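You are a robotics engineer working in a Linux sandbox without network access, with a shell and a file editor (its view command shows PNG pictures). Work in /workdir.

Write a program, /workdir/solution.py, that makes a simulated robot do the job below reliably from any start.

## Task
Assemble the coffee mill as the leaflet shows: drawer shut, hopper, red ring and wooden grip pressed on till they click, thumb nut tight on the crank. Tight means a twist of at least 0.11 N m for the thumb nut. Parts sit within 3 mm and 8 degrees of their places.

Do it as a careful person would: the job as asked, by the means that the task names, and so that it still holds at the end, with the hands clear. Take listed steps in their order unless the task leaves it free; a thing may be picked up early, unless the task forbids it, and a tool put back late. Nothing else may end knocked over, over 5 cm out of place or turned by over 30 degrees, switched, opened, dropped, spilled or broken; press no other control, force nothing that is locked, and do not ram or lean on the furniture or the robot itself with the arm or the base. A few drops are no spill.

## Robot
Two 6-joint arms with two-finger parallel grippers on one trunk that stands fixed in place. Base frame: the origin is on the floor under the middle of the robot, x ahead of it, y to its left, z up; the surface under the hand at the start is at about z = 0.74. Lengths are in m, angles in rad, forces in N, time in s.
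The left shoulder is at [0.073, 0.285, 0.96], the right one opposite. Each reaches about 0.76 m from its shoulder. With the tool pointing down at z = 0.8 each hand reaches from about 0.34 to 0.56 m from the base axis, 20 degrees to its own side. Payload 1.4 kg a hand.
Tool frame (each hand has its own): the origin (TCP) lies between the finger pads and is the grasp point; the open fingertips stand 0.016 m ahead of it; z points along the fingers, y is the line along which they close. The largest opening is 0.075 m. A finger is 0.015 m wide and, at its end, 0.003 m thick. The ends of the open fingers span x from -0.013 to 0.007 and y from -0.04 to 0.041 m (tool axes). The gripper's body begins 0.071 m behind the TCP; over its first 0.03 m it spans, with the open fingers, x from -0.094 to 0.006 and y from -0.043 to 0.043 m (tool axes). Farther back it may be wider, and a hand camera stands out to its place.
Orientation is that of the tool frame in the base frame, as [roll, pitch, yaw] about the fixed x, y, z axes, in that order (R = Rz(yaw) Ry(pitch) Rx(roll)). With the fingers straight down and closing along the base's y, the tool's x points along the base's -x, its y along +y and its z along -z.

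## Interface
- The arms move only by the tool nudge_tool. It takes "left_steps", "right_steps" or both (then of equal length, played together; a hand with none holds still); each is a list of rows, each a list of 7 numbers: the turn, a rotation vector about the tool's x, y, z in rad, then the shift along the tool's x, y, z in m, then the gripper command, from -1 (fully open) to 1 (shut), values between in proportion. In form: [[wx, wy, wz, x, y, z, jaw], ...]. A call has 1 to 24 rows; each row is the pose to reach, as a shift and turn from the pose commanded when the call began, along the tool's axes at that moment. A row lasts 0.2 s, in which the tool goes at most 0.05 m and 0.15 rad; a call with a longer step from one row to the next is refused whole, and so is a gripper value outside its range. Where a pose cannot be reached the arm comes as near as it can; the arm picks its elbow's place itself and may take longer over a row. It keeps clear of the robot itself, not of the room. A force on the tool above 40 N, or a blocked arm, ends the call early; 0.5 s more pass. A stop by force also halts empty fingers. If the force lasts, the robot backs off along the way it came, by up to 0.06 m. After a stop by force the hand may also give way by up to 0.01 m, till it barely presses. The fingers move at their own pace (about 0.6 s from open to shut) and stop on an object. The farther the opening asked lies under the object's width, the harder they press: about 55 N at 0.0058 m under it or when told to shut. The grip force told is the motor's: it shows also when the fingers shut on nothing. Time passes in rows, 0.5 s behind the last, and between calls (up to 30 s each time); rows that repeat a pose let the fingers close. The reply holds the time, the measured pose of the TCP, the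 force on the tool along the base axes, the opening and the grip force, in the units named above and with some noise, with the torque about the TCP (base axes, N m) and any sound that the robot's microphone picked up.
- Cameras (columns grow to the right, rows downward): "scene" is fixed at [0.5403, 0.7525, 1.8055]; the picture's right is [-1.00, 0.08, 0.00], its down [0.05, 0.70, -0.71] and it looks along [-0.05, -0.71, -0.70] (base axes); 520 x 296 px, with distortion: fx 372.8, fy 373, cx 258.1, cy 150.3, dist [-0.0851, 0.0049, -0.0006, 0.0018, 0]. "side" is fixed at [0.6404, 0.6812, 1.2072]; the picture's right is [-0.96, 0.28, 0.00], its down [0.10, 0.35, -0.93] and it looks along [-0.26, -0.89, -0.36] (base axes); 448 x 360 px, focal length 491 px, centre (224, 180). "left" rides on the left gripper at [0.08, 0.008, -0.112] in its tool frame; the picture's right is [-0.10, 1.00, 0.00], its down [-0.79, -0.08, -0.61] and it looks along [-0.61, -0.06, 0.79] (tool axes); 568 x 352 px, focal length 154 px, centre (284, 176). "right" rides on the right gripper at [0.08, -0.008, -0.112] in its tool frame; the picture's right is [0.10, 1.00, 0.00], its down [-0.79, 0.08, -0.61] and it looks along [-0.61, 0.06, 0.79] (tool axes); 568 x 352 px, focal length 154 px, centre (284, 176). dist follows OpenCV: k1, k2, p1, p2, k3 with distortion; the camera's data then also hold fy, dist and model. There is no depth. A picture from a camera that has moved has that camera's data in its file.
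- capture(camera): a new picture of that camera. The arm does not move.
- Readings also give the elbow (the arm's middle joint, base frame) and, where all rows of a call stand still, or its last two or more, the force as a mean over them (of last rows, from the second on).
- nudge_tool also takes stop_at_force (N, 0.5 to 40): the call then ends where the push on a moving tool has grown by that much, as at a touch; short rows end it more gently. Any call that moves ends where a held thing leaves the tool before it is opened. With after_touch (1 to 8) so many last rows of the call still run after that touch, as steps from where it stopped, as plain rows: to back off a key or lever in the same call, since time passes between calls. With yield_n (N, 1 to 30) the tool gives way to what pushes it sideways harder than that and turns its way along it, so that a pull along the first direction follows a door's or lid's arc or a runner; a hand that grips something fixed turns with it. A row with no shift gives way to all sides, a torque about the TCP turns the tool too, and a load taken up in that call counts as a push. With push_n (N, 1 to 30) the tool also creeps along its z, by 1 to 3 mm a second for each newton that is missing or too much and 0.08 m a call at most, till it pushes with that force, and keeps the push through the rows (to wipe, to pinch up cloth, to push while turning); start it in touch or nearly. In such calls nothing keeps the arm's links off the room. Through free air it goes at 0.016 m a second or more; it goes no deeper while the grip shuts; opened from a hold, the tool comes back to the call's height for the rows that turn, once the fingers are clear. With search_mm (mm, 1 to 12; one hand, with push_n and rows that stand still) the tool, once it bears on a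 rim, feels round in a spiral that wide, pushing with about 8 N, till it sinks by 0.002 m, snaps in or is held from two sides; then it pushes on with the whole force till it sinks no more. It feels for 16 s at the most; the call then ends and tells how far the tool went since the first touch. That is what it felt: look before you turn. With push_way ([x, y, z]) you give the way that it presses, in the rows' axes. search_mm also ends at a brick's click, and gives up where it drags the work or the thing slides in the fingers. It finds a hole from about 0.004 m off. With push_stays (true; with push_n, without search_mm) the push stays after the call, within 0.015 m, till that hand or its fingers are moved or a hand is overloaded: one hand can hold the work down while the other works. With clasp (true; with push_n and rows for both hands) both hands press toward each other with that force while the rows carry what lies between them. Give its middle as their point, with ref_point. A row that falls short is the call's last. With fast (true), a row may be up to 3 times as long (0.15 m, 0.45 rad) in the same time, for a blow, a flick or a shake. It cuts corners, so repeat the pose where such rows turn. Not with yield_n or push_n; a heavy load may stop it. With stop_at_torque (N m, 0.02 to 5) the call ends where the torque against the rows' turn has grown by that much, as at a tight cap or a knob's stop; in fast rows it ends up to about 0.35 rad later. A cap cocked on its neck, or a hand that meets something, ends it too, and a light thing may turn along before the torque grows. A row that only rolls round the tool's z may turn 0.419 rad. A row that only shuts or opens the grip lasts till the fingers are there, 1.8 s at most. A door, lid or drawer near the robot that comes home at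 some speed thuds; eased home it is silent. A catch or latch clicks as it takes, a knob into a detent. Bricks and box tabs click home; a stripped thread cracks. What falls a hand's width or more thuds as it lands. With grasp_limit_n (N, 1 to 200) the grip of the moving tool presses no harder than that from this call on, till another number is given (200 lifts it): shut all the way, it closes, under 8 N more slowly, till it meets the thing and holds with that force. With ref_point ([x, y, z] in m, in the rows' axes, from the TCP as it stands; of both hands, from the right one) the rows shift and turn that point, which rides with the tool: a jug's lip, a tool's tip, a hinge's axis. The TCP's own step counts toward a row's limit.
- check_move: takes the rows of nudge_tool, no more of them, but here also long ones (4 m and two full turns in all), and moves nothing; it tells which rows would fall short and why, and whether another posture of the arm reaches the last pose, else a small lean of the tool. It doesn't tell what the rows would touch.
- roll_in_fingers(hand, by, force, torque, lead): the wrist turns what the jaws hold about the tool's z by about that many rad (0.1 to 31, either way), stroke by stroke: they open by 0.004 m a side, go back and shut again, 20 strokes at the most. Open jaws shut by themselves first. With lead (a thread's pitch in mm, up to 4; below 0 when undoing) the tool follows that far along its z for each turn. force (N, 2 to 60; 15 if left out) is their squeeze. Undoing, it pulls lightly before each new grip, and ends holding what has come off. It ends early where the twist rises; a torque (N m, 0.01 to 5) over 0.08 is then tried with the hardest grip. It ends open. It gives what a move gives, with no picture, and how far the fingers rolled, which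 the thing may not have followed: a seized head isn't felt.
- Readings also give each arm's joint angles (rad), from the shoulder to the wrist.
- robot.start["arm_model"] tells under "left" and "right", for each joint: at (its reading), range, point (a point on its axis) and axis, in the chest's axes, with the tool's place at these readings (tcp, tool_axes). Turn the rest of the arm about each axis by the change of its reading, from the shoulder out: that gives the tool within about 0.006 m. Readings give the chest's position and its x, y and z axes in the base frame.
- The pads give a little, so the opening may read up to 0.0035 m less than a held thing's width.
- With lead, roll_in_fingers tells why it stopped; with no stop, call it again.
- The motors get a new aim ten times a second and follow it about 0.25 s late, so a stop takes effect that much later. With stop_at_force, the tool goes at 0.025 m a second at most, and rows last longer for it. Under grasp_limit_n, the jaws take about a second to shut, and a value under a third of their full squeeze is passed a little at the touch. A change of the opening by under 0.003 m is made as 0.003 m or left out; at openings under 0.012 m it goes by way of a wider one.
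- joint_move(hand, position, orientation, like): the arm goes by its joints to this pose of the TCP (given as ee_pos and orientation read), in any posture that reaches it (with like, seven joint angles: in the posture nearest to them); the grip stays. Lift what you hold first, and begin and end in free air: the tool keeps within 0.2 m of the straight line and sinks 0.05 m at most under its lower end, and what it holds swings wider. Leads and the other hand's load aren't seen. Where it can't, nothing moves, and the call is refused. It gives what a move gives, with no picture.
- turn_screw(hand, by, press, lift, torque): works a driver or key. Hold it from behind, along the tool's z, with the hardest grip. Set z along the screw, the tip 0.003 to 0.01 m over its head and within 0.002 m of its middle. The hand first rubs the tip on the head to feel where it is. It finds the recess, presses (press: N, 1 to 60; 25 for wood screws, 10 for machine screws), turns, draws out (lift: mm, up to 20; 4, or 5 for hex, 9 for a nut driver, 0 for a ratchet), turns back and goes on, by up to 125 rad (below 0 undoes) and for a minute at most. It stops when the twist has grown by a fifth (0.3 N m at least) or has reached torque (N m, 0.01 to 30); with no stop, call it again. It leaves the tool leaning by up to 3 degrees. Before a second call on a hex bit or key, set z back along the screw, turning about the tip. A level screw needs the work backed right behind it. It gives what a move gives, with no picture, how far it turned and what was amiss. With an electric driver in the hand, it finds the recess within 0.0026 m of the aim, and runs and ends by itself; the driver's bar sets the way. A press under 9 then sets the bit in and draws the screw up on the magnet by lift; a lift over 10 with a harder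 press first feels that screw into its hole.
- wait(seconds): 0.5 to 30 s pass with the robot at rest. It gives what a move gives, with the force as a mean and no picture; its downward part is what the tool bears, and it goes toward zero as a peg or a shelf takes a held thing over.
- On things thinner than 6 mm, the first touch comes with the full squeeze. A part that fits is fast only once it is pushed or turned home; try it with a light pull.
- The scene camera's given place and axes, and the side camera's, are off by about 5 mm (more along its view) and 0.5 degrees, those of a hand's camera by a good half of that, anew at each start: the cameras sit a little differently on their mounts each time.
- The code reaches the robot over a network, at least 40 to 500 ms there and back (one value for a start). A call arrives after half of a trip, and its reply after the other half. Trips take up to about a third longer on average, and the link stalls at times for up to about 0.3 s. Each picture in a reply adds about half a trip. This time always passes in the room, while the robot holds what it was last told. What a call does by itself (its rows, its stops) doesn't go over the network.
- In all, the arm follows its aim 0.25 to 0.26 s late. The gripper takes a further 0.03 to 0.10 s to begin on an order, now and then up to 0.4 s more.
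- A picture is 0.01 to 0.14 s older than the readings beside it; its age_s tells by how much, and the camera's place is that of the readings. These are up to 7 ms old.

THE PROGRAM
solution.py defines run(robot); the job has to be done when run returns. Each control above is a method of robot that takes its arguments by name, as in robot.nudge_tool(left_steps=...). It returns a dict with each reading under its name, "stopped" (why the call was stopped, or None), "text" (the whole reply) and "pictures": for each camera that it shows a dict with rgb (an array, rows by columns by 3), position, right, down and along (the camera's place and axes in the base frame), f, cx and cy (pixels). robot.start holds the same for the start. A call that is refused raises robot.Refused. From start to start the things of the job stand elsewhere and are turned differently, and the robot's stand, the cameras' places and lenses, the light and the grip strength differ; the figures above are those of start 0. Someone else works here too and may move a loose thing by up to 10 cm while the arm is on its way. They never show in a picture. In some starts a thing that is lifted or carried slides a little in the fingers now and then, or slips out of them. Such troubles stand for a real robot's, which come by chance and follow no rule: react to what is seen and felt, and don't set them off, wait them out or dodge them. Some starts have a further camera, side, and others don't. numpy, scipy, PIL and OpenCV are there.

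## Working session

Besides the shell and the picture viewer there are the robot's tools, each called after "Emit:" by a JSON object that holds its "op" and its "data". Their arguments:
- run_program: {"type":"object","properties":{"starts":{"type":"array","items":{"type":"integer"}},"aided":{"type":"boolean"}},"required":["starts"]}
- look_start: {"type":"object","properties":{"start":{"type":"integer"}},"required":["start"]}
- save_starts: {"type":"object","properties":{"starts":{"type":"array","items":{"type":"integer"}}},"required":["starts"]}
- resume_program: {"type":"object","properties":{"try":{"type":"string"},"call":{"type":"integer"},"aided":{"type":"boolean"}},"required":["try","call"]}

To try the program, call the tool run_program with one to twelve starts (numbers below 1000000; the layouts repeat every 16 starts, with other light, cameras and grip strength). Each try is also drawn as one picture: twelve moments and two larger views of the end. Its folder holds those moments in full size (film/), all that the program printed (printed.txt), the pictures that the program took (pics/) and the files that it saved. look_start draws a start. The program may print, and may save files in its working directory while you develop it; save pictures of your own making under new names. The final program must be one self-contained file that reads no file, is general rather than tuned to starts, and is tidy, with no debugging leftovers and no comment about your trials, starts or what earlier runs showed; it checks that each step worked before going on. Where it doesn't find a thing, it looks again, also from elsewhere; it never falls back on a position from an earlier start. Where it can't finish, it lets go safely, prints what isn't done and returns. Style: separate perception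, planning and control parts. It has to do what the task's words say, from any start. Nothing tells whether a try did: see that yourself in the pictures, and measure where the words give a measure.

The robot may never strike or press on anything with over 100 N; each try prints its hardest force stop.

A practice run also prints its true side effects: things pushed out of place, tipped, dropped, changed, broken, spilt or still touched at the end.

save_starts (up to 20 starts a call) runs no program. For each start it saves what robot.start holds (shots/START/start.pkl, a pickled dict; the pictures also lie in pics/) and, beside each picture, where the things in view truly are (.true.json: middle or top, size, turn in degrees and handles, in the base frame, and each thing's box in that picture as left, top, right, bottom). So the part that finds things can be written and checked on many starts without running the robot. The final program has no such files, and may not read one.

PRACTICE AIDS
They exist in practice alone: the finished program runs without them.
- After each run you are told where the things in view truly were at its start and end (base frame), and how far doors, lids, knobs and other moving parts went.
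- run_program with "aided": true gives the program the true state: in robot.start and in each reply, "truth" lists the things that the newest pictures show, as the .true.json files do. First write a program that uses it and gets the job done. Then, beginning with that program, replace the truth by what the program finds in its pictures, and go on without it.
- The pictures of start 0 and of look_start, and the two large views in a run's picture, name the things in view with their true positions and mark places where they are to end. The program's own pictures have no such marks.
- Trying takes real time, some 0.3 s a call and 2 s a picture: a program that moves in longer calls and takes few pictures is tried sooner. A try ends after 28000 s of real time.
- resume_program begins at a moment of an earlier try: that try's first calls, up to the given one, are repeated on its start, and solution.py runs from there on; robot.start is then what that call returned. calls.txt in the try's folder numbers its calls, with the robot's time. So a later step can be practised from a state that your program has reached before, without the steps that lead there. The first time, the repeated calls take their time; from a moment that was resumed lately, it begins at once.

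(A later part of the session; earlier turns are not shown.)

```bash
cd /workdir && cat src/d_finding.py src/e_planning.py
```

```text
# ======================================================================================
# Perception: finding things by their colours
# ======================================================================================

Find = namedtuple("Find", "score pose")
SEARCH_YAWS = {"box": range(0, 360, 15), "drawer": range(0, 360, 15), "hopper": range(0, 180, 15),
               "stand": range(0, 90, 15), "crank": range(0, 360, 12), "burr": range(0, 180, 15)}
PATCH_STEPS, DRAWING = np.arange(-30, 31) / 14, np.s_[12:-12, 12:-12]


def disc(radius):
    return cv2.getStructuringElement(cv2.MORPH_ELLIPSE, (2 * radius + 1,) * 2)


def correlate(image, pattern):
    return cv2.matchTemplate(image.astype(np.float32), pattern.astype(np.float32), cv2.TM_CCORR)


class Patch:
    """The piece of a view round one spot, to be compared with drawings of a thing."""

    def __init__(self, view, centre, radius, others):
        self.eye, self.centre = view.pose[:3, 3], centre
        axes = limb_pose(self.eye, centre)[:3, :2]
        self.points = centre + radius * np.stack(np.meshgrid(PATCH_STEPS, PATCH_STEPS), -1) @ axes.T
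        cell = norm(np.diff(view.project(self.points[30, 30:32]), axis=0))[0] + 1e-6
        self.blur = np.hypot(0.7, min(0.7 / cell, 3))
        self.free = view.shows(self.points, others)
        self.worth = self.free[20:41, 20:41].mean() ** 2 * min(cell, 1.5)
        self.seen = colour_code(cv2.GaussianBlur(view.tints_at(self.points), (0, 0), 0.7)) * self.free[..., None]

    def compare(self, bodies):
        """How much of the colours these bodies explain (1: all, 0: no more than the bare table), and after what shift."""
        rays = unit(self.points[DRAWING] - self.eye)
        material = cast(bodies, self.eye, rays.reshape(-1, 3))[1].reshape(rays.shape[:2])
        drawn = colour_code(cv2.GaussianBlur(TINT[material], (0, 0), self.blur))
        near = cv2.dilate((material != TABLE).astype(np.uint8), disc(4))
        power = (drawn ** 2).sum(-1)
        gain = 2 * correlate(self.seen, drawn) - correlate((self.seen ** 2).sum(-1), near)
        scores = gain / (0.85 * correlate(self.free, power) + 0.15 * power.sum() + 1e-6)
        row, column = np.unravel_index(scores.argmax(), scores.shape)
        ray = self.points[row + 18, column + 18] - self.eye
        return scores.max(), self.eye + ray * (self.centre[2] - self.eye[2]) / min(ray[2], -1e-3) - self.centre


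class Finder:
    """Finds the table, the leaflet and things whose place isn't known."""

    def __init__(self, world):
        self.world = world

    def votes(self, views, height):
        """For each cell over the table: in how many views it is bare, and in how many something unknown is there."""
        points, bare, taken = TABLE_GRID + height * UP, 0, 0
        for view in views:
            shown, plain = view.shows(points, self.world.thing_bodies()), is_bare(view.tints_at(points))
            bare, taken = bare + (shown & plain), taken + (shown & ~plain)
        return bare, taken

    def map_table(self, views):
        bare, taken = self.votes(views, 0)
        _, labels = cv2.connectedComponents(cv2.morphologyEx((bare > taken).astype(np.uint8), cv2.MORPH_OPEN, disc(3)))
        top = np.pad(labels == np.bincount(labels[labels > 0], minlength=2).argmax(), 40).astype(np.uint8)
        self.world.table = cv2.erode(cv2.dilate(top, disc(30)), disc(33))[40:-40, 40:-40] > 0

    def find_leaflet(self, views):
        """Looks for the place at which its pictures are dark and the gaps between them light."""
        rows = [np.array(row) for row in LEAFLET_PICTURES]
        marks = np.vstack(rows + [(row[1:] + row[:-1]) / 2 + [0, 12] for row in rows])
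        signs = np.where(np.arange(len(marks)) < sum(map(len, rows)), 1, -1.5)
        marks = np.c_[marks, np.zeros(len(marks))] * MM @ LEAFLET_SLOPE.T

        def best_of(direction, distance, turn):
            places = pose(rot_z(direction)) @ pose(rot_z(turn - np.pi / 2), np.outer(distance, [1, 0, 0]) + TABLE_Z * UP)
            scores = np.zeros(len(places))
            for some in batches(np.arange(len(places)), 20000):
                for view in views:
                    tints = view.tints_at(apply(places[some], marks))
                    scores[some] += np.clip(2.5 * (0.9 - tints[..., 2]), 0, 1) @ signs
            k = scores.argmax()
            return scores[k], places[k], (direction[k], distance[k], turn[k])

        found = best_of(*grid(np.arange(-1.3, 1.3, 0.025), np.arange(0.5, 1, 0.02), np.arange(-0.6, 0.61, 0.1)))[2]
        fine = np.linspace(-1, 1, 11)
        score, place, _ = best_of(*grid(*(at + span * fine for at, span in zip(found, (0.03, 0.03, 0.12)))))
        self.world.fixtures = [Body(LEAFLET, place, None)] if score > 8 else []
        return score

    def spots(self, views):
        """The middles of unknown things on the table, and how thick each is."""
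        bare, taken = self.votes(views, 8 * MM)
        thickness = cv2.GaussianBlur(cv2.distanceTransform((taken > 1.5 * bare).astype(np.uint8), cv2.DIST_L2, 5), (0, 0), 1.5)
        in_reach = np.min([norm(TABLE_GRID[..., :2] - ARM_BASE[hand][:2]) for hand in HANDS], axis=0) < 0.82
        peaks = (thickness >= cv2.dilate(thickness, disc(4))) & (thickness > 0.3) & self.world.table & in_reach
        return TABLE_GRID[peaks], thickness[peaks] * CELL

    def weigh(self, name, views, poses):
        """The best of these poses for a thing and its riders, shifted to where the best views show it."""
        world, shape = self.world, SHAPES[name]
        group = world.group(name)
        riders = [(SHAPES[other], inv(world.pose(name)) @ world.pose(other)) for other in group]
        centre = apply(poses, shape.middle[None]).mean((0, 1))
        patches = [Patch(view, centre, shape.radius, world.thing_bodies(group)) for view in views]
        patches = sorted([p for p in patches if p.worth > 0.03], key=lambda p: -p.worth)[:4]
        if not patches:
            return Find(np.nan, poses[0])
        worth = np.array([p.worth for p in patches])
        results = [[p.compare([(s, T @ on) for s, on in riders]) for p in patches] for T in poses]
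        scores = np.array([[max(score, -0.5) for score, _ in row] for row in results]) @ worth / worth.sum()
        best = scores.argmax()
        return Find(scores[best], shift(np.median([way for _, way in results[best]], axis=0)) @ poses[best])

    def search(self, name, views, spots):
        shape, finds = SHAPES[name], []
        yaws = np.array(SEARCH_YAWS.get(name, [0])) * DEG
        for spot, thickness in zip(*spots):
            if 0.25 * shape.half[:2].min() < thickness + 2 * MM < 1.3 * shape.radius:
                finds.append(self.weigh(name, views, pose(rot_z(yaws[yaws < np.pi][::2]), spot)))
        finds = sorted([f for f in finds if f.score > 0], key=lambda f: -f.score)[:3]
        return sorted([self.weigh(name, views, pose(rot_z(yaws), f.pose[:3, 3])) for f in finds], key=lambda f: -f.score)


# ======================================================================================
# Planning: grasps
# ======================================================================================

# Where a part may be held (mm, degrees). The fingertips stay above `floor`; the part can be
# fitted to the mill if the tool's tilt is under `fitting_tilt`, else it can only be carried.
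Grip = namedtuple("Grip", "point floor headings width opening cost fitting_tilt")
ALL_ROUND = np.arange(0, 360, 15)
ALONG_X = ALL_ROUND[np.abs(ALL_ROUND % 180 - 90) > 55]
GRIPS = {
    "box": [Grip((0, 0, 91), 86, ALL_ROUND[np.abs(ALL_ROUND % 180 - 90) > 25], 54.8, 75, 0, 0)],
    "drawer": [*(Grip((x, -35.2, 33), 22, (0, 180), 11.6, 30, 0, 40) for x in (-17, 17)),
               *(Grip((x, 5, 30), 18, (90, 270), 4, 26, 0.3, 0) for x in (-30, 30)),
               Grip((0, 57.5, 30), 18, (0, 180), 4, 26, 0.6, 0)],
    "burr": [Grip((0, 0, 16.5), 12, ALL_ROUND, 37.6, 58, 0, 50)],
    "shaft": [Grip((0, 0, 84), 60, ALL_ROUND, 8, 32, 0, 65)],
    "hopper": [Grip((0, 0, 55), 42, ALONG_X, 17.4, 38, 0, 35),
               Grip((-21, 0, 55), 46, (0,), 9.4, 28, 1, 0), Grip((21, 0, 55), 46, (180,), 9.4, 28, 1, 0)],
    "ring": [Grip((0, 0, 7), 2, ALL_ROUND, 29, 50, 0, 35)],
    "crank": [Grip((CRANK_HUB, 0, 6), 2, ALONG_X, 18.6, 40, 0.3, 40), Grip((-14, 0, 7), 2, (0, 180), 11.4, 34, 0, 40)],
    "nut": [Grip((0, 0, 7), 2.5, ALL_ROUND, 23.4, 44, 0, 1)],
    "grip": [Grip((0, 0, 26), 14, ALL_ROUND, 29.8, 50, 0, 35)],
}
Grasp = namedtuple("Grasp", "tool width opening cost fits")
TILTS = np.arange(-36, 67, 6) * DEG


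def grasps_of(name):
    """Tool poses in the part's frame at which the open hand clears the part."""
    found = []
    for grip in GRIPS[name]:
        heading, tilt = grid(np.array(grip.headings) * DEG, TILTS)
        R = tool_axes(heading, tilt)
        depth = grip.point[2] - grip.floor - 5.5 * np.abs(np.sin(tilt))
        overlap = np.clip(depth / np.cos(tilt), 4, 14)
        lift = np.maximum(overlap * np.cos(tilt) - depth, 0)
        p = grip.point - (16 - overlap)[:, None] * R[..., 2] + lift[:, None] * UP
        found.append([pose(R, p * MM), *np.outer([grip.width * MM, grip.opening * MM, grip.cost], np.ones(len(p))),
                      np.abs(tilt) < grip.fitting_tilt * DEG])
    grasps = Grasp(*map(np.concatenate, zip(*found)))
    clear = gaps(hand_shapes(grasps.tool, grasps.opening), [(SHAPES[name], np.eye(4))], 3 * MM) > 1.4 * MM
    return Grasp(*(a[clear] for a in grasps))


# ======================================================================================
# Planning: transfers, paths and viewpoints
# ======================================================================================

class Setback(Exception):
    """A step didn't go as planned."""


Transfer = namedtuple("Transfer", "cost hand grasp goal")
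LEAST_ROOM, TRAVEL_GAP, HOLD_GAP = 0.09, 30 * MM, 5 * MM
LIFT, DEAD_END = 40 * MM, 10.0
REST = np.array([-0.1, 0.0, 1.7, 1.15, np.pi / 2, 0.0])
BETWEEN_ARMS = np.array([0.42, 0.0])
DRAWER_MOUTH = shift(np.array([0, -135, 11]) * MM)
BOX_ROOM, DRAWER_ROOM = Shape(block(78, 78, (-9, 99), TABLE)), Shape(block(54, (-205, 0), (-9, 99), TABLE))


def rooms_against(name):
    """The spaces round the box that this thing has to stay out of."""
    return [BOX_ROOM] if name == "drawer" else [BOX_ROOM, DRAWER_ROOM]


def raised(T, height):
    return shift(np.multiply.outer(height, UP)) @ T


def within_limits(q, room=LEAST_ROOM):
    return np.clip(q, JOINT_LOW + room, JOINT_HIGH - room)


def joint_line(hand, start, end, step):
    """Joint vectors after `start` up to `end`, between which no part of the hand goes much over `step`."""
    T = forward(hand, np.linspace(start, end, 9))
    way = norm(np.diff(apply(T, np.array([[0, 0, 0], [0.1, 0, -0.13], [-0.1, 0, -0.1]])), axis=0)).max() * 8
    return np.linspace(start, end, int(way / step) + 2)[1:]


class Planner:
    """Chooses how to move, from what the world is believed to be."""

    def __init__(self, world):
        self.world = world
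        self.random = np.random.default_rng(0)
        self.grasps = {name: grasps_of(name) for name in GRIPS}

    def clearance(self, hand, q, opening, without=(), load=None, other_arm=True, keep_clear=()):
        """For a stack of joint readings: how near the arm and its load come to anything."""
        world = self.world
        moving = world.arm_shapes(hand, q, opening)[:-1]
        if load:
            moving.append((SHAPES[load], moving[2][1] @ inv(world.tool(hand)) @ world.pose(load)))
        fixed = world.thing_bodies([*without, load]) + [(TRUNK, np.eye(4)), *keep_clear]
        gap = gaps(moving, fixed + (world.arm_bodies(OTHER[hand]) if other_arm else []), TRAVEL_GAP)
        heights = [(T[:, 2, :3] @ shape.corners.T).min(1) + T[:, 2, 3] - TABLE_Z for shape, T in moving]
        return np.min([gap, *heights[2 if without else 0:]], axis=0)

    def reach_costs(self, name, hand, places, rise, steepness=1.0):
        """By place and grasp: how awkward it is for the arm to hold the part there and `rise` above."""
        tools = places[:, None] @ self.grasps[name].tool
        q, above = (self.world.joints_for(hand, T) for T in (tools, raised(tools, rise)))
        room = np.minimum(joint_room(q), joint_room(above))
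        tilt = np.arctan2(-tools[..., 2, 0], -tools[..., 2, 2])
        cost = (2 * steepness * (tilt - 0.2) ** 2 + 0.15 * q[..., 5] ** 2 + 4 * np.maximum(0.25 - room, 0)
                + self.grasps[name].cost)
        return np.where((room > LEAST_ROOM) & (np.abs(tools[..., 2, 1]) < 0.2), cost, np.inf)

    def crowding_costs(self, name, hand, places, rise, costs, touching=()):
        """Adds to these costs for how near the hand comes to other things."""
        costs, grasps = costs.copy(), self.grasps[name]
        place, grasp = np.nonzero(np.isfinite(costs))
        if len(place):
            tools, opening = places[place] @ grasps.tool[grasp], grasps.opening[grasp]
            _, first, same = np.unique(tools.reshape(-1, 16).round(4) + 0.0, True, True, axis=0)
            gap = np.min([self.clearance(hand, self.world.joints_for(hand, raised(tools[first], height)), opening[first],
                                         [name, *touching], other_arm=False) for height in (0, rise)], axis=0)
            costs[place, grasp] += np.where(gap > HOLD_GAP, 2 * (1 - gap / TRAVEL_GAP) ** 3, np.inf)[same.ravel()]
        return costs

    def fitting_costs(self, name, places, rise, touching=()):
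        costs = {hand: np.where(self.grasps[name].fits, self.reach_costs(name, hand, places, rise, 3), np.inf)
                 for hand in HANDS}
        return {hand: self.crowding_costs(name, hand, places, rise, costs[hand], touching) for hand in HANDS}

    def pick_costs(self, name):
        place = self.world.pose(name)[None]
        return {hand: self.crowding_costs(name, hand, place, LIFT, self.reach_costs(name, hand, place, LIFT, 0.3))
                for hand in HANDS}

    def best_of(self, name, goals, costs):
        """The cheapest transfer from tables of costs by hand, goal and grasp."""
        hand = min(costs, key=lambda h: costs[h].min())
        goal, grasp = np.unravel_index(costs[hand].argmin(), costs[hand].shape)
        return Transfer(costs[hand].min(), hand, Grasp(*(a[grasp] for a in self.grasps[name])), goals[goal])

    def transfer(self, name, goals, goal_costs):
        """The best way to take the part straight to one of the goals."""
        pick = self.pick_costs(name)
        return self.best_of(name, goals, {hand: pick[hand] + goal_costs[hand] for hand in HANDS})

    def stopover(self, name, goal_costs=None, keep_clear=()):
        """The best way to a free spot of the table; its cost includes taking the part on from there."""
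        world, pick = self.world, self.pick_costs(name)
        x, y, yaw = grid(np.arange(0.24, 0.56, 0.03), np.arange(-0.54, 0.55, 0.03), ALL_ROUND[::2] * DEG)
        spots = pose(rot_z(yaw), np.c_[x, y, np.full(len(x), TABLE_Z)])[self.random.permutation(len(x))[:1200]]
        spots = spots[world.on_table(apply(spots, SHAPES[name].corners))]
        gap = gaps([(SHAPES[name], spots)], [*world.thing_bodies([name]), *keep_clear], 60 * MM)
        spots, gap = spots[gap > 30 * MM][:160], gap[gap > 30 * MM][:160]
        extra = 20 * (60 * MM - gap) + 1.5 * norm(spots[:, :3, 3] - world.pose(name)[:3, 3])
        onward = {hand: goal_costs[hand].min(0) if goal_costs else 0 for hand in HANDS}

        def totals(there, extra):
            second = np.min([(there[hand] + onward[hand]).min(1) for hand in HANDS], axis=0)
            third = DEAD_END + 10 * norm(spots[:, :2, 3] - BETWEEN_ARMS)
            return {hand: pick[hand] + there[hand] + (np.minimum(second, third) + extra)[:, None] for hand in HANDS}

        if not len(spots):
            raise Setback("no free spot for the " + name)
        there = {hand: self.reach_costs(name, hand, spots, LIFT, 0.5) for hand in HANDS}
        best = np.min([cost.min(1) for cost in totals(there, extra).values()], axis=0).argsort()[:12]
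        spots = spots[best]
        there = {hand: self.crowding_costs(name, hand, spots, LIFT, there[hand][best]) for hand in HANDS}
        return self.best_of(name, spots, totals(there, extra[best]))

    def site(self):
        """Where to stand the box so that both hands reach it from above, and what lies in the way there."""
        world = self.world
        x, y, yaw = grid([0.3, 0.32, 0.34, 0.36], np.arange(-3, 4) * 0.025, ALL_ROUND * DEG)
        sites = pose(rot_z(yaw), np.c_[x, y, np.full(len(x), TABLE_Z)])
        sites = sites[world.on_table(apply(sites, SHAPES["box"].corners)) & ((sites @ DRAWER_MOUTH)[:, 0, 3] > 0.26)]
        reach = np.sort([norm(sites[:, :2, 3] - ARM_BASE[hand][:2]) for hand in HANDS], axis=0)
        in_way = {name: gaps([(room, sites) for room in rooms_against(name)], [(SHAPES[name], world.pose(name))], MM) <= 0
                  for name in SHAPES if name in world.known - {"box"}}
        extra = (60 * np.maximum(reach[0] - 0.38, 0) + 15 * np.maximum(reach[1] - 0.385, 0)
                 + sum(np.where(blocks, 1 if name in GRIPS else np.inf, 0) for name, blocks in in_way.items()))
        pick = self.pick_costs("box")
        costs = {hand: pick[hand] + self.reach_costs("box", hand, sites, LIFT, 0) + extra[:, None] for hand in HANDS}
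        best = np.min(list(costs.values()), axis=(0, 2)).argsort()[:30]
        drawer = np.min(list(self.fitting_costs("drawer", sites[best] @ DRAWER_MOUTH, LIFT, GRIPS).values()), axis=(0, 2))
        plan = self.best_of("box", sites[best], {hand: costs[hand][best] + drawer[:, None] for hand in HANDS})
        index = np.abs(sites - plan.goal).sum((1, 2)).argmin()
        return plan, [name for name in in_way if in_way[name][index]]

    def path(self, hand, goal, load=None):
        """Joint waypoints to the goal that keep well clear of everything."""
        start, opening = self.world.links[hand].q, self.world.opening[hand]
        ends = np.array([start, goal])
        tips = forward(hand, ends)
        end_gaps = self.clearance(hand, ends, opening, load=load)
        nodes = [start, goal]
        for q, T in zip(ends, tips):
            inward = -rot_z(bearing(hand, T[:3, 3]))[:, 0]
            nodes += [within_limits(inverse(hand, shift(up * UP + back * inward) @ T), 0.12)
                      for up, back in ((.03, 0), (.06, 0), (.1, 0), (.15, 0), (.22, 0), (.03, .07), (.1, .1), (.22, .1))]
            nodes += [np.r_[q[0], REST[1:]], np.r_[q[0], REST[1:] - [0.1, 0.2, 0, 0, 0]]]
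        nodes = np.array(nodes)
        places = forward(hand, nodes)[:, :3, 3]
        lengths = norm(places[:, None] - places) + 0.1 * norm(nodes[:, None] - nodes) + 0.01

        def is_free(i, j, margin):
            q = joint_line(hand, nodes[i], nodes[j], 15 * MM)
            ways = norm(forward(hand, q)[:, None, :3, 3] - tips[:, :3, 3])
            needed = np.minimum((end_gaps - 0.3 * np.abs(end_gaps) - MM + 0.25 * ways).min(1), margin)
            return (self.clearance(hand, q, opening, load=load) >= needed).all()

        for margin in (0.95 * TRAVEL_GAP, 0.5 * TRAVEL_GAP):
            edges, checked = lengths.copy(), {}
            while True:
                came_from = dijkstra(edges, indices=1, return_predecessors=True)[1]
                if came_from[0] < 0:
                    break
                route = [0]
                while route[-1] != 1:
                    route.append(came_from[route[-1]])
                for i, j in zip(route, route[1:]):
                    if (i, j) not in checked:
                        checked[i, j] = is_free(i, j, margin)
                    if not checked[i, j]:
                        edges[i, j] = edges[j, i] = 0
                        break
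                else:
                    return nodes[route[1:]]
        raise Setback("no free path for the %s arm" % hand)

    def viewpoint(self, hand, target, names, slope, across=None, keep_clear=()):
        """Joints from which the hand's camera sees `target` from about `slope` above, crosswise to `across`."""
        world = self.world
        toward = bearing(hand, target)
        azimuth, rise, distance, aside, tilt = grid(toward + np.arange(-80, 81, 20) * DEG, slope + np.arange(-1, 3) * 0.2,
                                                    [.15, .18, .22, .27, .34, .45], np.arange(-40, 41, 20) * DEG,
                                                    np.arange(10, 75, 12) * DEG)
        sight = tool_axes(azimuth, np.pi / 2 - rise)[..., 2]
        R, eye = tool_axes(azimuth + aside, tilt), target - distance[:, None] * sight
        tools = pose(R, eye - R @ world.mounts[hand][:3, 3])
        q = world.joints_for(hand, tools)
        x, y, z = (sight[:, None] @ R @ world.mounts[hand][:3, :3])[:, 0].T
        cost = distance * (6 + 4 * z) + 1.5 * np.abs(rise - slope) + 0.1 * norm(q - REST)
        if across is not None:
            cost += 1.5 * np.cos(azimuth - across) ** 2
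        usable = np.flatnonzero((joint_room(q) > 0.15) & (np.abs(x) < 1.1 * z) & (y > -0.7 * z) & (y < 0.5 * z))
        usable = usable[cost[usable].argsort()]
        marks = target + 14 * MM * np.r_[np.eye(3), -np.eye(3)[:2]]
        others = world.thing_bodies(names) + world.arm_bodies(OTHER[hand])[2:]
        for batch in batches(usable, 60):
            for k in batch[self.clearance(hand, q[batch], FULL_OPENING, keep_clear=keep_clear) >= TRAVEL_GAP]:
                depth = cast(others + hand_shapes(tools[k], FULL_OPENING)[:3], eye[k], unit(marks - eye[k]))[0]
                if (depth > norm(marks - eye[k])).all():
                    return q[k]
        raise Setback("no viewpoint for the %s camera" % hand)
```

```bash
cd /workdir && cat src/f_control.py exp/dbg.py exp/m2.py
```

```text
# ======================================================================================
# Control
# ======================================================================================

STIFFNESS = np.array([80.0, 80, 80, 10, 10, 10])
FRICTION_LAG = np.array([0.005, 0.015, 0.008, 0.009, 0.007, 0.006])
SHAKE = FRICTION_LAG * [1, 1, -1, -1, -1, 1]
ROW_SHIFT, ROW_TURN, ROWS_PER_CALL = 0.048, 0.145, 24


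class Arm:
    """Drives one arm by joint vectors. The joints are springs with dry friction."""

    def __init__(self, robot, world, hand):
        self.robot, self.world, self.hand = robot, world, hand
        self.aim = self.q
        self.droop = np.zeros(6)
        self.jaw, self.load = -1.0, 0.0
        self.heard = ""

    @property
    def q(self):
        return self.world.links[self.hand].q

    @property
    def tool(self):
        return self.world.tool(self.hand)

    @property
    def opening(self):
        return self.world.opening[self.hand]

    def joints_for(self, T):
        return self.world.joints_for(self.hand, T)

    def take(self, reply):
        self.world.take_readings(reply)
        self.heard += reply["text"]
        return reply

    def rows_between(self, start, end):
        step = difference(forward(self.hand, end), forward(self.hand, start))
        if norm(step[:3]) < ROW_SHIFT and norm(step[3:]) < ROW_TURN:
            return [end]
        return self.rows_between(start, (start + end) / 2) + self.rows_between((start + end) / 2, end)

    def play(self, aims, **options):
        """Commands these joint vectors, one to a row."""
        aims = [self.aim, *within_limits(np.array(aims), 0.06)]
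        aims = [q for pair in zip(aims, aims[1:]) for q in self.rows_between(*pair)]
        for batch in batches(aims, ROWS_PER_CALL):
            steps = inv(forward(self.hand, self.aim)) @ forward(self.hand, batch)
            rows = np.c_[rot_log(steps[:, :3, :3]), steps[:, :3, 3], np.full(len(batch), self.jaw)]
            reply = self.take(self.robot.nudge_tool(**{self.hand + "_steps": rows.tolist()}, **options))
            self.aim = batch[-1]
            if reply["stopped"] or "out of reach" in reply["text"]:
                self.aim = self.q
                raise Setback("the %s arm stopped: %s" % (self.hand, reply["stopped"] or "out of reach"))

    def open_to(self, width):
        self.jaw = 1 - 2 * min(width / FULL_OPENING, 1)
        self.play([self.aim] * 2)

    def strain(self, q, force):
        """How far the aims have to lie beyond the joints for the tool to push with this force."""
        work = forward(self.hand, q[..., None, :] + 1e-6 * np.eye(7, 6, -1))[..., :3, 3] @ force
        return (work[..., 1:] - work[..., :1]) * 1e6 / STIFFNESS

    def aims_for(self, q):
        return q + self.droop + self.strain(q, self.load * UP)

    def follow(self, waypoints, step):
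        ends = [self.q, *waypoints]
        self.play(self.aims_for(np.vstack([joint_line(self.hand, a, b, step) for a, b in zip(ends, ends[1:])] + ends[-1:])))

    def slide(self, T, step=8 * MM):
        """Moves the tool along a straight line, each aim ahead of its joint by the lag of friction."""
        start = self.tool
        way = difference(T, start)
        parts = np.linspace(0, 1, int(max(norm(way[:3]), 0.1 * norm(way[3:])) / step) + 2)[1:]
        q = self.joints_for(np.array([twisted(start, part * way) for part in parts]))
        self.play(self.aims_for(q) + np.clip(q[-1] - self.q, -0.8 * FRICTION_LAG, 0.8 * FRICTION_LAG))

    def bear(self, load):
        """Takes up a weight, or gives it over, without moving."""
        self.load = load
        self.play(np.linspace(self.aim, self.aims_for(self.q), 5)[1:])

    def settle(self, T, tolerance, tries=4):
        """Shakes the joints out of their friction till the tool rests at T; tells how far off it is."""
        q = self.joints_for(T)
        for _ in range(tries):
            if self.miss(T) < tolerance:
                break
            fading = np.r_[np.linspace(1.6, 0.5, 14) * (-1) ** np.arange(14), 0]
            self.play(self.aims_for(q) + fading[:, None] * SHAKE)
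            self.droop = np.clip(self.droop + 0.6 * (q - self.q), -0.03, 0.03)
        return self.miss(T)

    def miss(self, T):
        return norm(difference(T, self.tool) * [1, 1, 0.7, 0.05, 0.05, 0.05])


# ---------------------------------------------------------------- development shim
import pickle, builtins, time, traceback, copy
np.set_printoptions(precision=1, suppress=True, linewidth=200)
NAMES={'mill box':'box','grounds drawer':'drawer','ring burr':'burr','burr shaft':'shaft','shaft block':'stand','crank':'crank','bean hopper':'hopper','grind ring':'ring','thumb nut':'nut','wooden grip':'grip','leaflet':'leaflet'}
_out=[]
def say(*a):
    if not _out: _out.append(open('out.txt','w'))
    builtins.print('%3d'%len(Spy.log),*a,file=_out[0],flush=True)
def extra_text(r):
    return ' / '.join(l for l in r['text'].split('\n') if not l.startswith(('time','left_','right_','chest','taken','left joints allow','right joints allow')))
class Abort(BaseException): pass
class Spy:
    t0=None
    log=[]; truth={}; world=None
    def __init__(s,robot):
        Spy.t0=time.time()
        try:
            import signal
            def stop(*a): raise Abort('alarm')
            signal.signal(signal.SIGALRM,stop); signal.alarm(2700)
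        except Exception as e: say('no alarm',e)
        s.robot=robot; s.start=robot.start; s.Refused=robot.Refused; s.note(robot.start)
    def note(s,r):
        for t in r.get('truth') or []: Spy.truth[NAMES.get(t['name'],t['name'])]=t
    def __getattr__(s,name):
        def call(**k):
            if len(Spy.log)>1100 or time.time()-Spy.t0>2400: raise Abort('budget')
            r=getattr(s.robot,name)(**k); s.note(r)
            e={a:b for a,b in r.items() if a!='pictures'}
            e['pictures']={c:{**p,'rgb':cv2.imencode('.png',p['rgb'])[1]} for c,p in (r.get('pictures') or {}).items()}
            w=Spy.world
            snap=None if w is None or name!='capture' else dict(frames=[(None if f.parent is None else w.frames.index(f.parent),f.value) for f in w.frames],cov=w.cov.copy(),known=set(w.known),q={h:w.links[h].q for h in HANDS},opening=dict(w.opening))
            Spy.log.append(dict(call=name,args=k,reply=e,world=snap))
            if extra_text(r): say('   >>',extra_text(r)[:300])
            return r
        return call
    def dump(s):
        say('wall %.0f cpu %.0f'%(time.time()-Spy.t0,time.process_time()))
        pickle.dump(dict(start=dict(s.start),log=Spy.log),open('log.pkl','wb'))
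def true_pose(name):
    t=Spy.truth[name]
    return pose(rot_z(t['yaw']*DEG),[t['centre'][0],t['centre'][1],t['foot_top_z'][0]])
def versus(world,name):
    if name not in Spy.truth: return ''
    t=Spy.truth[name]; T=world.pose(name)
    c=apply(T,[0,0,SHAPES[name].height/2])
    return '%s est-true %s yaw %.0f tilt %.0f/%s foot %.0f'%(name,(c-t['centre'])*1e3,wrap(yaw_of(T)-t['yaw']*DEG)/DEG,lean_of(T)/DEG,t['tilt'],(t['foot_top_z'][0]-TABLE_Z)*1e3)
def describe(name,p):
    T=p.goal@p.grasp.tool
    return f"{name} {p.hand} cost {p.cost:.1f} tilt {np.degrees(np.arctan2(-T[2,0],-T[2,2])):.0f} width {p.grasp.width*1e3:.0f} goal {p.goal[:3,3]*1e3} yaw {np.degrees(yaw_of(p.goal)):.0f}"

class Job:
    def __init__(s,robot):
        s.robot=robot; s.world=Spy.world=World(robot.start); s.planner=Planner(s.world)
        s.arms={h:Arm(robot,s.world,h) for h in HANDS}
        s.held=None
    def look(s,*cams,tag=''):
        views=[View(c,s.robot.capture(camera=c)['pictures'][c]) for c in cams]
        w=s.world
        for n in SHAPES:
            if n in Spy.truth and w.things[n].parent is None and (n not in w.known or norm(true_pose(n)[:3,3]-w.pose(n)[:3,3])>.008):
                n in w.known and say('truth ->',n); w.put(n,true_pose(n),spread(.6,.1,.02,.5))
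                if n=='shaft':
                    T=true_pose(n);T[2,3]=TABLE_Z; w.put('stand',T,spread(.6,.1,.02,.5))
        m=w.follow(views); bad=' '.join('%s %.1f'%(k,v) for k,v in m.items() if v<.6); bad and say('look',tag,*cams,bad)
        return m
    def travel(s,hand,q,load=None):
        s.arms[hand].follow(s.planner.path(hand,q,load),(22 if load else 36)*MM)
    def park(s,hand):
        if np.abs(s.arms[hand].q-REST).max()>.1: s.travel(hand,REST)
    def survey(s):
        s.look('scene','left','right')
        for h in HANDS: s.park(h)
        s.look('scene','left','right')
        for h in HANDS:
            for q in ([.65,-.1,1.8,.85,1.57,0],[.2,.2,1.4,.9,1.2,.5]):
                s.travel(h,np.array(q)); s.look(h)
            s.park(h)
    def pick(s,name,plan):
        w=s.world; arm=s.arms[plan.hand]; G=plan.grasp.tool
        say('PICK',describe(name,plan))
        s.park(OTHER[plan.hand]); arm.open_to(plan.grasp.opening)
        was=w.pose(name)
        s.travel(plan.hand,arm.joints_for(raised(was@G,LIFT)))
        s.robot.wait(seconds=3)
        w.loosen(name,spread(1,0,0,.5)); s.look(plan.hand)
        if norm(w.pose(name)[:3,3]-was[:3,3])>.01: return False
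        arm.settle(raised(w.pose(name)@G,LIFT),2*MM,1)
        arm.slide(raised(w.pose(name)@G,3*MM)); s.look(plan.hand)
        arm.settle(w.pose(name)@G,1*MM)
        arm.open_to(0); say('width %.1f'%(arm.opening*1e3),versus(w,name))
        w.put(name,w.pose(name),np.array([1,1.5,1,15,20,20])*MM,w.tools[plan.hand])
        top=raised(arm.tool,LIFT); arm.bear(WEIGHT[name]); arm.slide(top); say('lift err',difference(arm.tool,top)*1e3)
        arm.settle(top,3*MM,2); s.look(plan.hand,tag='lifted'); say(versus(w,name),'droop',arm.droop*1e3,'in hand',difference(inv(arm.tool)@w.pose(name),inv(G))*1e3)
        return True
    def tool_for(s,name,hand,T): return T@inv(s.world.pose(name))@s.world.tool(hand)
    def set_down(s,name,plan):
        w=s.world; arm=s.arms[plan.hand]; h=plan.hand
        s.travel(h,arm.joints_for(s.tool_for(name,h,raised(plan.goal,LIFT))),name)
        w.loosen(name,spread(1,1,1,1)); s.look(h); say(versus(w,name))
        arm.settle(s.tool_for(name,h,raised(plan.goal,LIFT)),3*MM,2)
        arm.slide(s.tool_for(name,h,raised(plan.goal,6*MM)))
        arm.slide(s.tool_for(name,h,raised(plan.goal,-2*MM)),2*MM); say('down',versus(w,name))
        s.release(name,plan,None)
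    def release(s,name,plan,parent,rise=LIFT):
        w=s.world; arm=s.arms[plan.hand]
        arm.bear(0)
        T=w.pose(name)
        if parent is None: w.put(name,pose(rot_z(yaw_of(T)),[*T[:2,3],TABLE_Z]),spread(2,.1,.02,2))
        else: w.put(name,T,spread(1.5,2,1,2),w.things[parent])
        arm.open_to(plan.grasp.opening); arm.slide(raised(arm.tool,rise)); s.look(plan.hand,tag='released'); say(versus(w,name))
    def move_box(s):
        for _ in range(5):
            plan,way=s.planner.site(); name='box'
            if way: name=way[0]; plan=s.planner.stopover(name,None,[(r,plan.goal) for r in rooms_against(name)])
            if s.pick(name,plan):
                s.set_down(name,plan)
                if name=='box': return plan

    def bring(s,name,goals_of,rise,touching=()):
        for _ in range(3):
            goals=goals_of(); costs=s.planner.fitting_costs(name,goals,rise,touching)
            plan=s.planner.transfer(name,goals,costs)
            if plan.cost>1.5:
                over=s.planner.stopover(name,costs,[(BOX_ROOM,s.world.pose('box'))]); say('direct',plan.cost,'stopover',over.cost)
                if over.cost+.5<plan.cost:
                    if s.pick(name,over): s.set_down(name,over)
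                    continue
            if not np.isfinite(plan.cost): raise Setback('no plan')
            if s.pick(name,plan): return plan
        raise Setback('bring failed')
    def rel(s,name,T): return difference(s.world.pose(name),T)*1e3
    def align(s,name,h,target,tol,watch=True):
        w=s.world; arm=s.arms[h]
        for i in range(4):
            w.loosen(name,spread(.3,.3,.3,.3)); s.look(*([h,OTHER[h]] if watch else [h]))
            T=s.tool_for(name,h,target()); 
            if arm.miss(T)<tol*1.3: break
            arm.settle(T,tol,5)
        say('aligned',i,s.rel(name,target()),versus(w,name))
    def watch(s,h,point,names,slope,future):
        w=s.world; to=point-w.cameras[h].pose[:3,3]
        s.arms[OTHER[h]].jaw=-1
        keep=[x for T in future for x in w.arm_shapes(h,w.joints_for(h,T),.05)]
        s.travel(OTHER[h],s.planner.viewpoint(OTHER[h],point,names,slope,np.arctan2(to[1],to[0]),keep))
        t2=point-w.cameras[OTHER[h]].pose[:3,3]; say('watch dist %.2f slope %.0f angle %.0f'%(norm(t2),np.degrees(np.arcsin(-t2[2]/norm(t2))),np.degrees(np.arccos(unit(t2[:2])@unit(to[:2])))))
    def work(s,name,h,at,end,force,tries=4,swing=(2.5,2.5,0,0,0,25),pivot=(0,0,0),down=0):
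        w=s.world; arm=s.arms[h]; way=unit(at(0)[:3,3]-at(10)[:3,3]); P=shift(np.array(pivot)*MM)
        left=lambda: (at(0)[:3,3]-w.pose(name)[:3,3])@way/MM
        stuck=0
        for _ in range(20):
            z=left()
            if z<end or stuck>tries: break
            n=24 if stuck else 8; k=np.arange(n)+1; env=np.sqrt(np.abs(np.sin(np.pi*k/n)))*stuck
            wave=np.sin(2*np.pi*k[:,None]/[6,6,5,9,11,12]+[np.pi/2,0,0,0,0,0])*swing*MM*env[:,None]
            zs=z+0*k if stuck else z-k/n*min(12,z-end+3)
            Ts=np.array([s.tool_for(name,h,at(d)@twisted(P,x)@inv(P)) for x,d in zip(wave,zs)])
            q=arm.joints_for(Ts); lead=np.clip(arm.joints_for(s.tool_for(name,h,at(z-12)))-arm.q,-.8*FRICTION_LAG,.8*FRICTION_LAG)
            arm.play(arm.aims_for(q)+lead*(stuck==0)+arm.strain(q,(way*force-down*UP)*(stuck>0)))
            say('work',stuck,'left %.1f'%left(),difference(inv(at(left()))@w.pose(name)@P,P)*1e3,versus(w,name))
            stuck=stuck+1 if z-left()<(2 if stuck else 6) else 0
        return left()
    def drawer(s):
        w=s.world; name='drawer'
        plan=s.bring(name,lambda:(w.pose('box')@DRAWER_MOUTH)[None],LIFT); h=plan.hand; arm=s.arms[h]
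        at=lambda y,z=11.5: w.pose('box')@shift(np.array([0,y,z])*MM)
        s.travel(h,arm.joints_for(s.tool_for(name,h,at(-135,25))),name)
        s.align(name,h,lambda:at(-130,16),3*MM,False); s.align(name,h,lambda:at(-119,15),1*MM,False); arm.slide(s.tool_for(name,h,at(-116,9)@pose(rot_x(-.015))),2*MM)
        if s.work(name,h,lambda d:at(-21-d,10)@pose(rot_x(-.015*(d>85))),48,1,4,(2,0,0,0,30,10),(0,59,0),1)>60: s.look(h); raise Setback('drawer stuck')
        w.loosen(name,spread(1,1,1,1)); s.look(h,OTHER[h]); say((inv(w.pose('box'))@w.pose(name))[:3,3]*1e3)
        s.release(name,plan,'box')
        R=arm.tool[:3,:3]; arm.open_to(0)
        tip=lambda y,z: pose(R,apply(w.pose('box'),np.array([0,y,z])*MM))
        y0=(inv(w.pose('box'))@w.pose(name))[1,3]*1e3-59.5-18
        arm.slide(tip(y0,85)); arm.slide(tip(y0,40)); arm.settle(tip(y0,40),1.5*MM)
        for y in (-95,-85,-80,-70,-55):
            arm.slide(tip(y,40),4*MM); say('push',y,(inv(w.pose('box'))@arm.tool)[:3,3]*1e3,(inv(true_pose('box'))@true_pose(name))[:3,3]*1e3,versus(w,'box'))
        arm.slide(tip(-110,45)); arm.slide(tip(-110,90))
        w.put(name,at(-21,9.6),spread(2,1,1,1),w.things['box']); s.look(h,OTHER[h]); say(versus(w,name),(inv(w.pose('box'))@w.pose(name))[:3,3]*1e3)
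    def seat(s,name):
        w=s.world; base,at,turns,stops,force=SEATS[name]
        local=pose(rot_z(np.array(turns)*DEG),np.array(at)*MM)@shift([-CRANK_HUB*MM*(name=='crank'),0,0])
        plan=s.bring(name,lambda:w.pose(base)@local,(stops[0]+8)*MM,s.done); h=plan.hand; arm=s.arms[h]
        L=local[np.abs(w.pose(base)@local-plan.goal).sum((1,2)).argmin()]
        over=lambda z: w.pose(base)@raised(L,z*MM)
        def target(z):
            T=over(z)
            if name=='hopper' and z>20: T[:2,3]=apply(w.pose('shaft'),[0,0,.12])[:2]
            return T
        s.travel(h,arm.joints_for(s.tool_for(name,h,target(stops[0]+14))),name)
        s.watch(h,apply(over(stops[-1]),[CRANK_HUB*MM*(name=='crank'),0,.03*(name in('hopper','shaft'))]),[name,*s.done],.3,[s.tool_for(name,h,target(z)) for z in (0,50,100)])
        for z in stops:
            s.align(name,h,lambda:target(z),(.6 if z==stops[-1] else 2)*MM)
            if z!=stops[-1]: arm.slide(s.tool_for(name,h,target(stops[-1]+2)),5*MM)
        if name=='nut': return s.nut(plan,over)
        z=s.work(name,h,target,1 if name=='burr' else -10,1.5,3)
        arm.heard=''
        if force:
            q=arm.joints_for(s.tool_for(name,h,over(z)))
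            for f in (4,8,12,16,20,25,30):
                arm.play(np.linspace(arm.aim,arm.aims_for(q)+arm.strain(q,-f*UP),5)[1:])
                say('press',f,s.rel(name,over(0)),versus(w,name),Spy.log[-1]['reply'][h+'_wrist_force'])
                if 'snap' in arm.heard: break
            arm.play(np.linspace(arm.aim,arm.aims_for(arm.q),7)[1:])
        w.loosen(name,spread(1,2,1,1)); s.look(h,OTHER[h],tag='seated')
        s.release(name,plan,'box',.05); s.look(OTHER[h]); s.done.append(name)
        say('SEATED',name,(inv(w.pose('box'))@w.pose(name))[:3,3]*1e3,Spy.truth[name])
    def nut(s,plan,over):
        w=s.world; h=plan.hand; arm=s.arms[h]; name='nut'
        arm.slide(s.tool_for(name,h,over(6)),2*MM); say('lower',s.rel(name,over(0)),versus(w,name))
        for i in range(3):
            r=arm.take(s.robot.roll_in_fingers(hand=h,by=25,force=15,torque=.14,lead=1.5)); say(r['stopped'],Spy.truth['nut'],Spy.truth['crank']['yaw'],arm.tool[:3,3]*1e3)
            s.robot.capture(camera=OTHER[h])
WEIGHT=dict(box=8.6,drawer=.6,burr=.8,shaft=.7,hopper=1.5,ring=.1,crank=.5,nut=.4,grip=.1)
STEEP=dict(burr=1,shaft=1,crank=2)
SEATS=dict(burr=('box',(0,0,84.5),(0,180),(17,),0),shaft=('box',(0,0,62),(0,90,180,270),(50,28),0),hopper=('box',(0,0,84.5),(0,180),(108,60),1),
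  ring=('shaft',(0,0,83.5),ALL_ROUND,(46,),1),crank=('shaft',(0,0,99),(0,90,180,270),(30,),0),nut=('shaft',(0,0,110),ALL_ROUND,(18,),0),grip=('crank',(CRANK_PIN,0,10.7),ALL_ROUND,(19,),1))
def run(robot):
    spy=Spy(robot)
    try:
        job=Job(spy); job.done=['box','drawer']; job.survey(); job.move_box()
        job.drawer()
        for name in SEATS: job.seat(name)
        for h in HANDS: job.park(h)
    except BaseException: say(traceback.format_exc())
    spy.dump()
```

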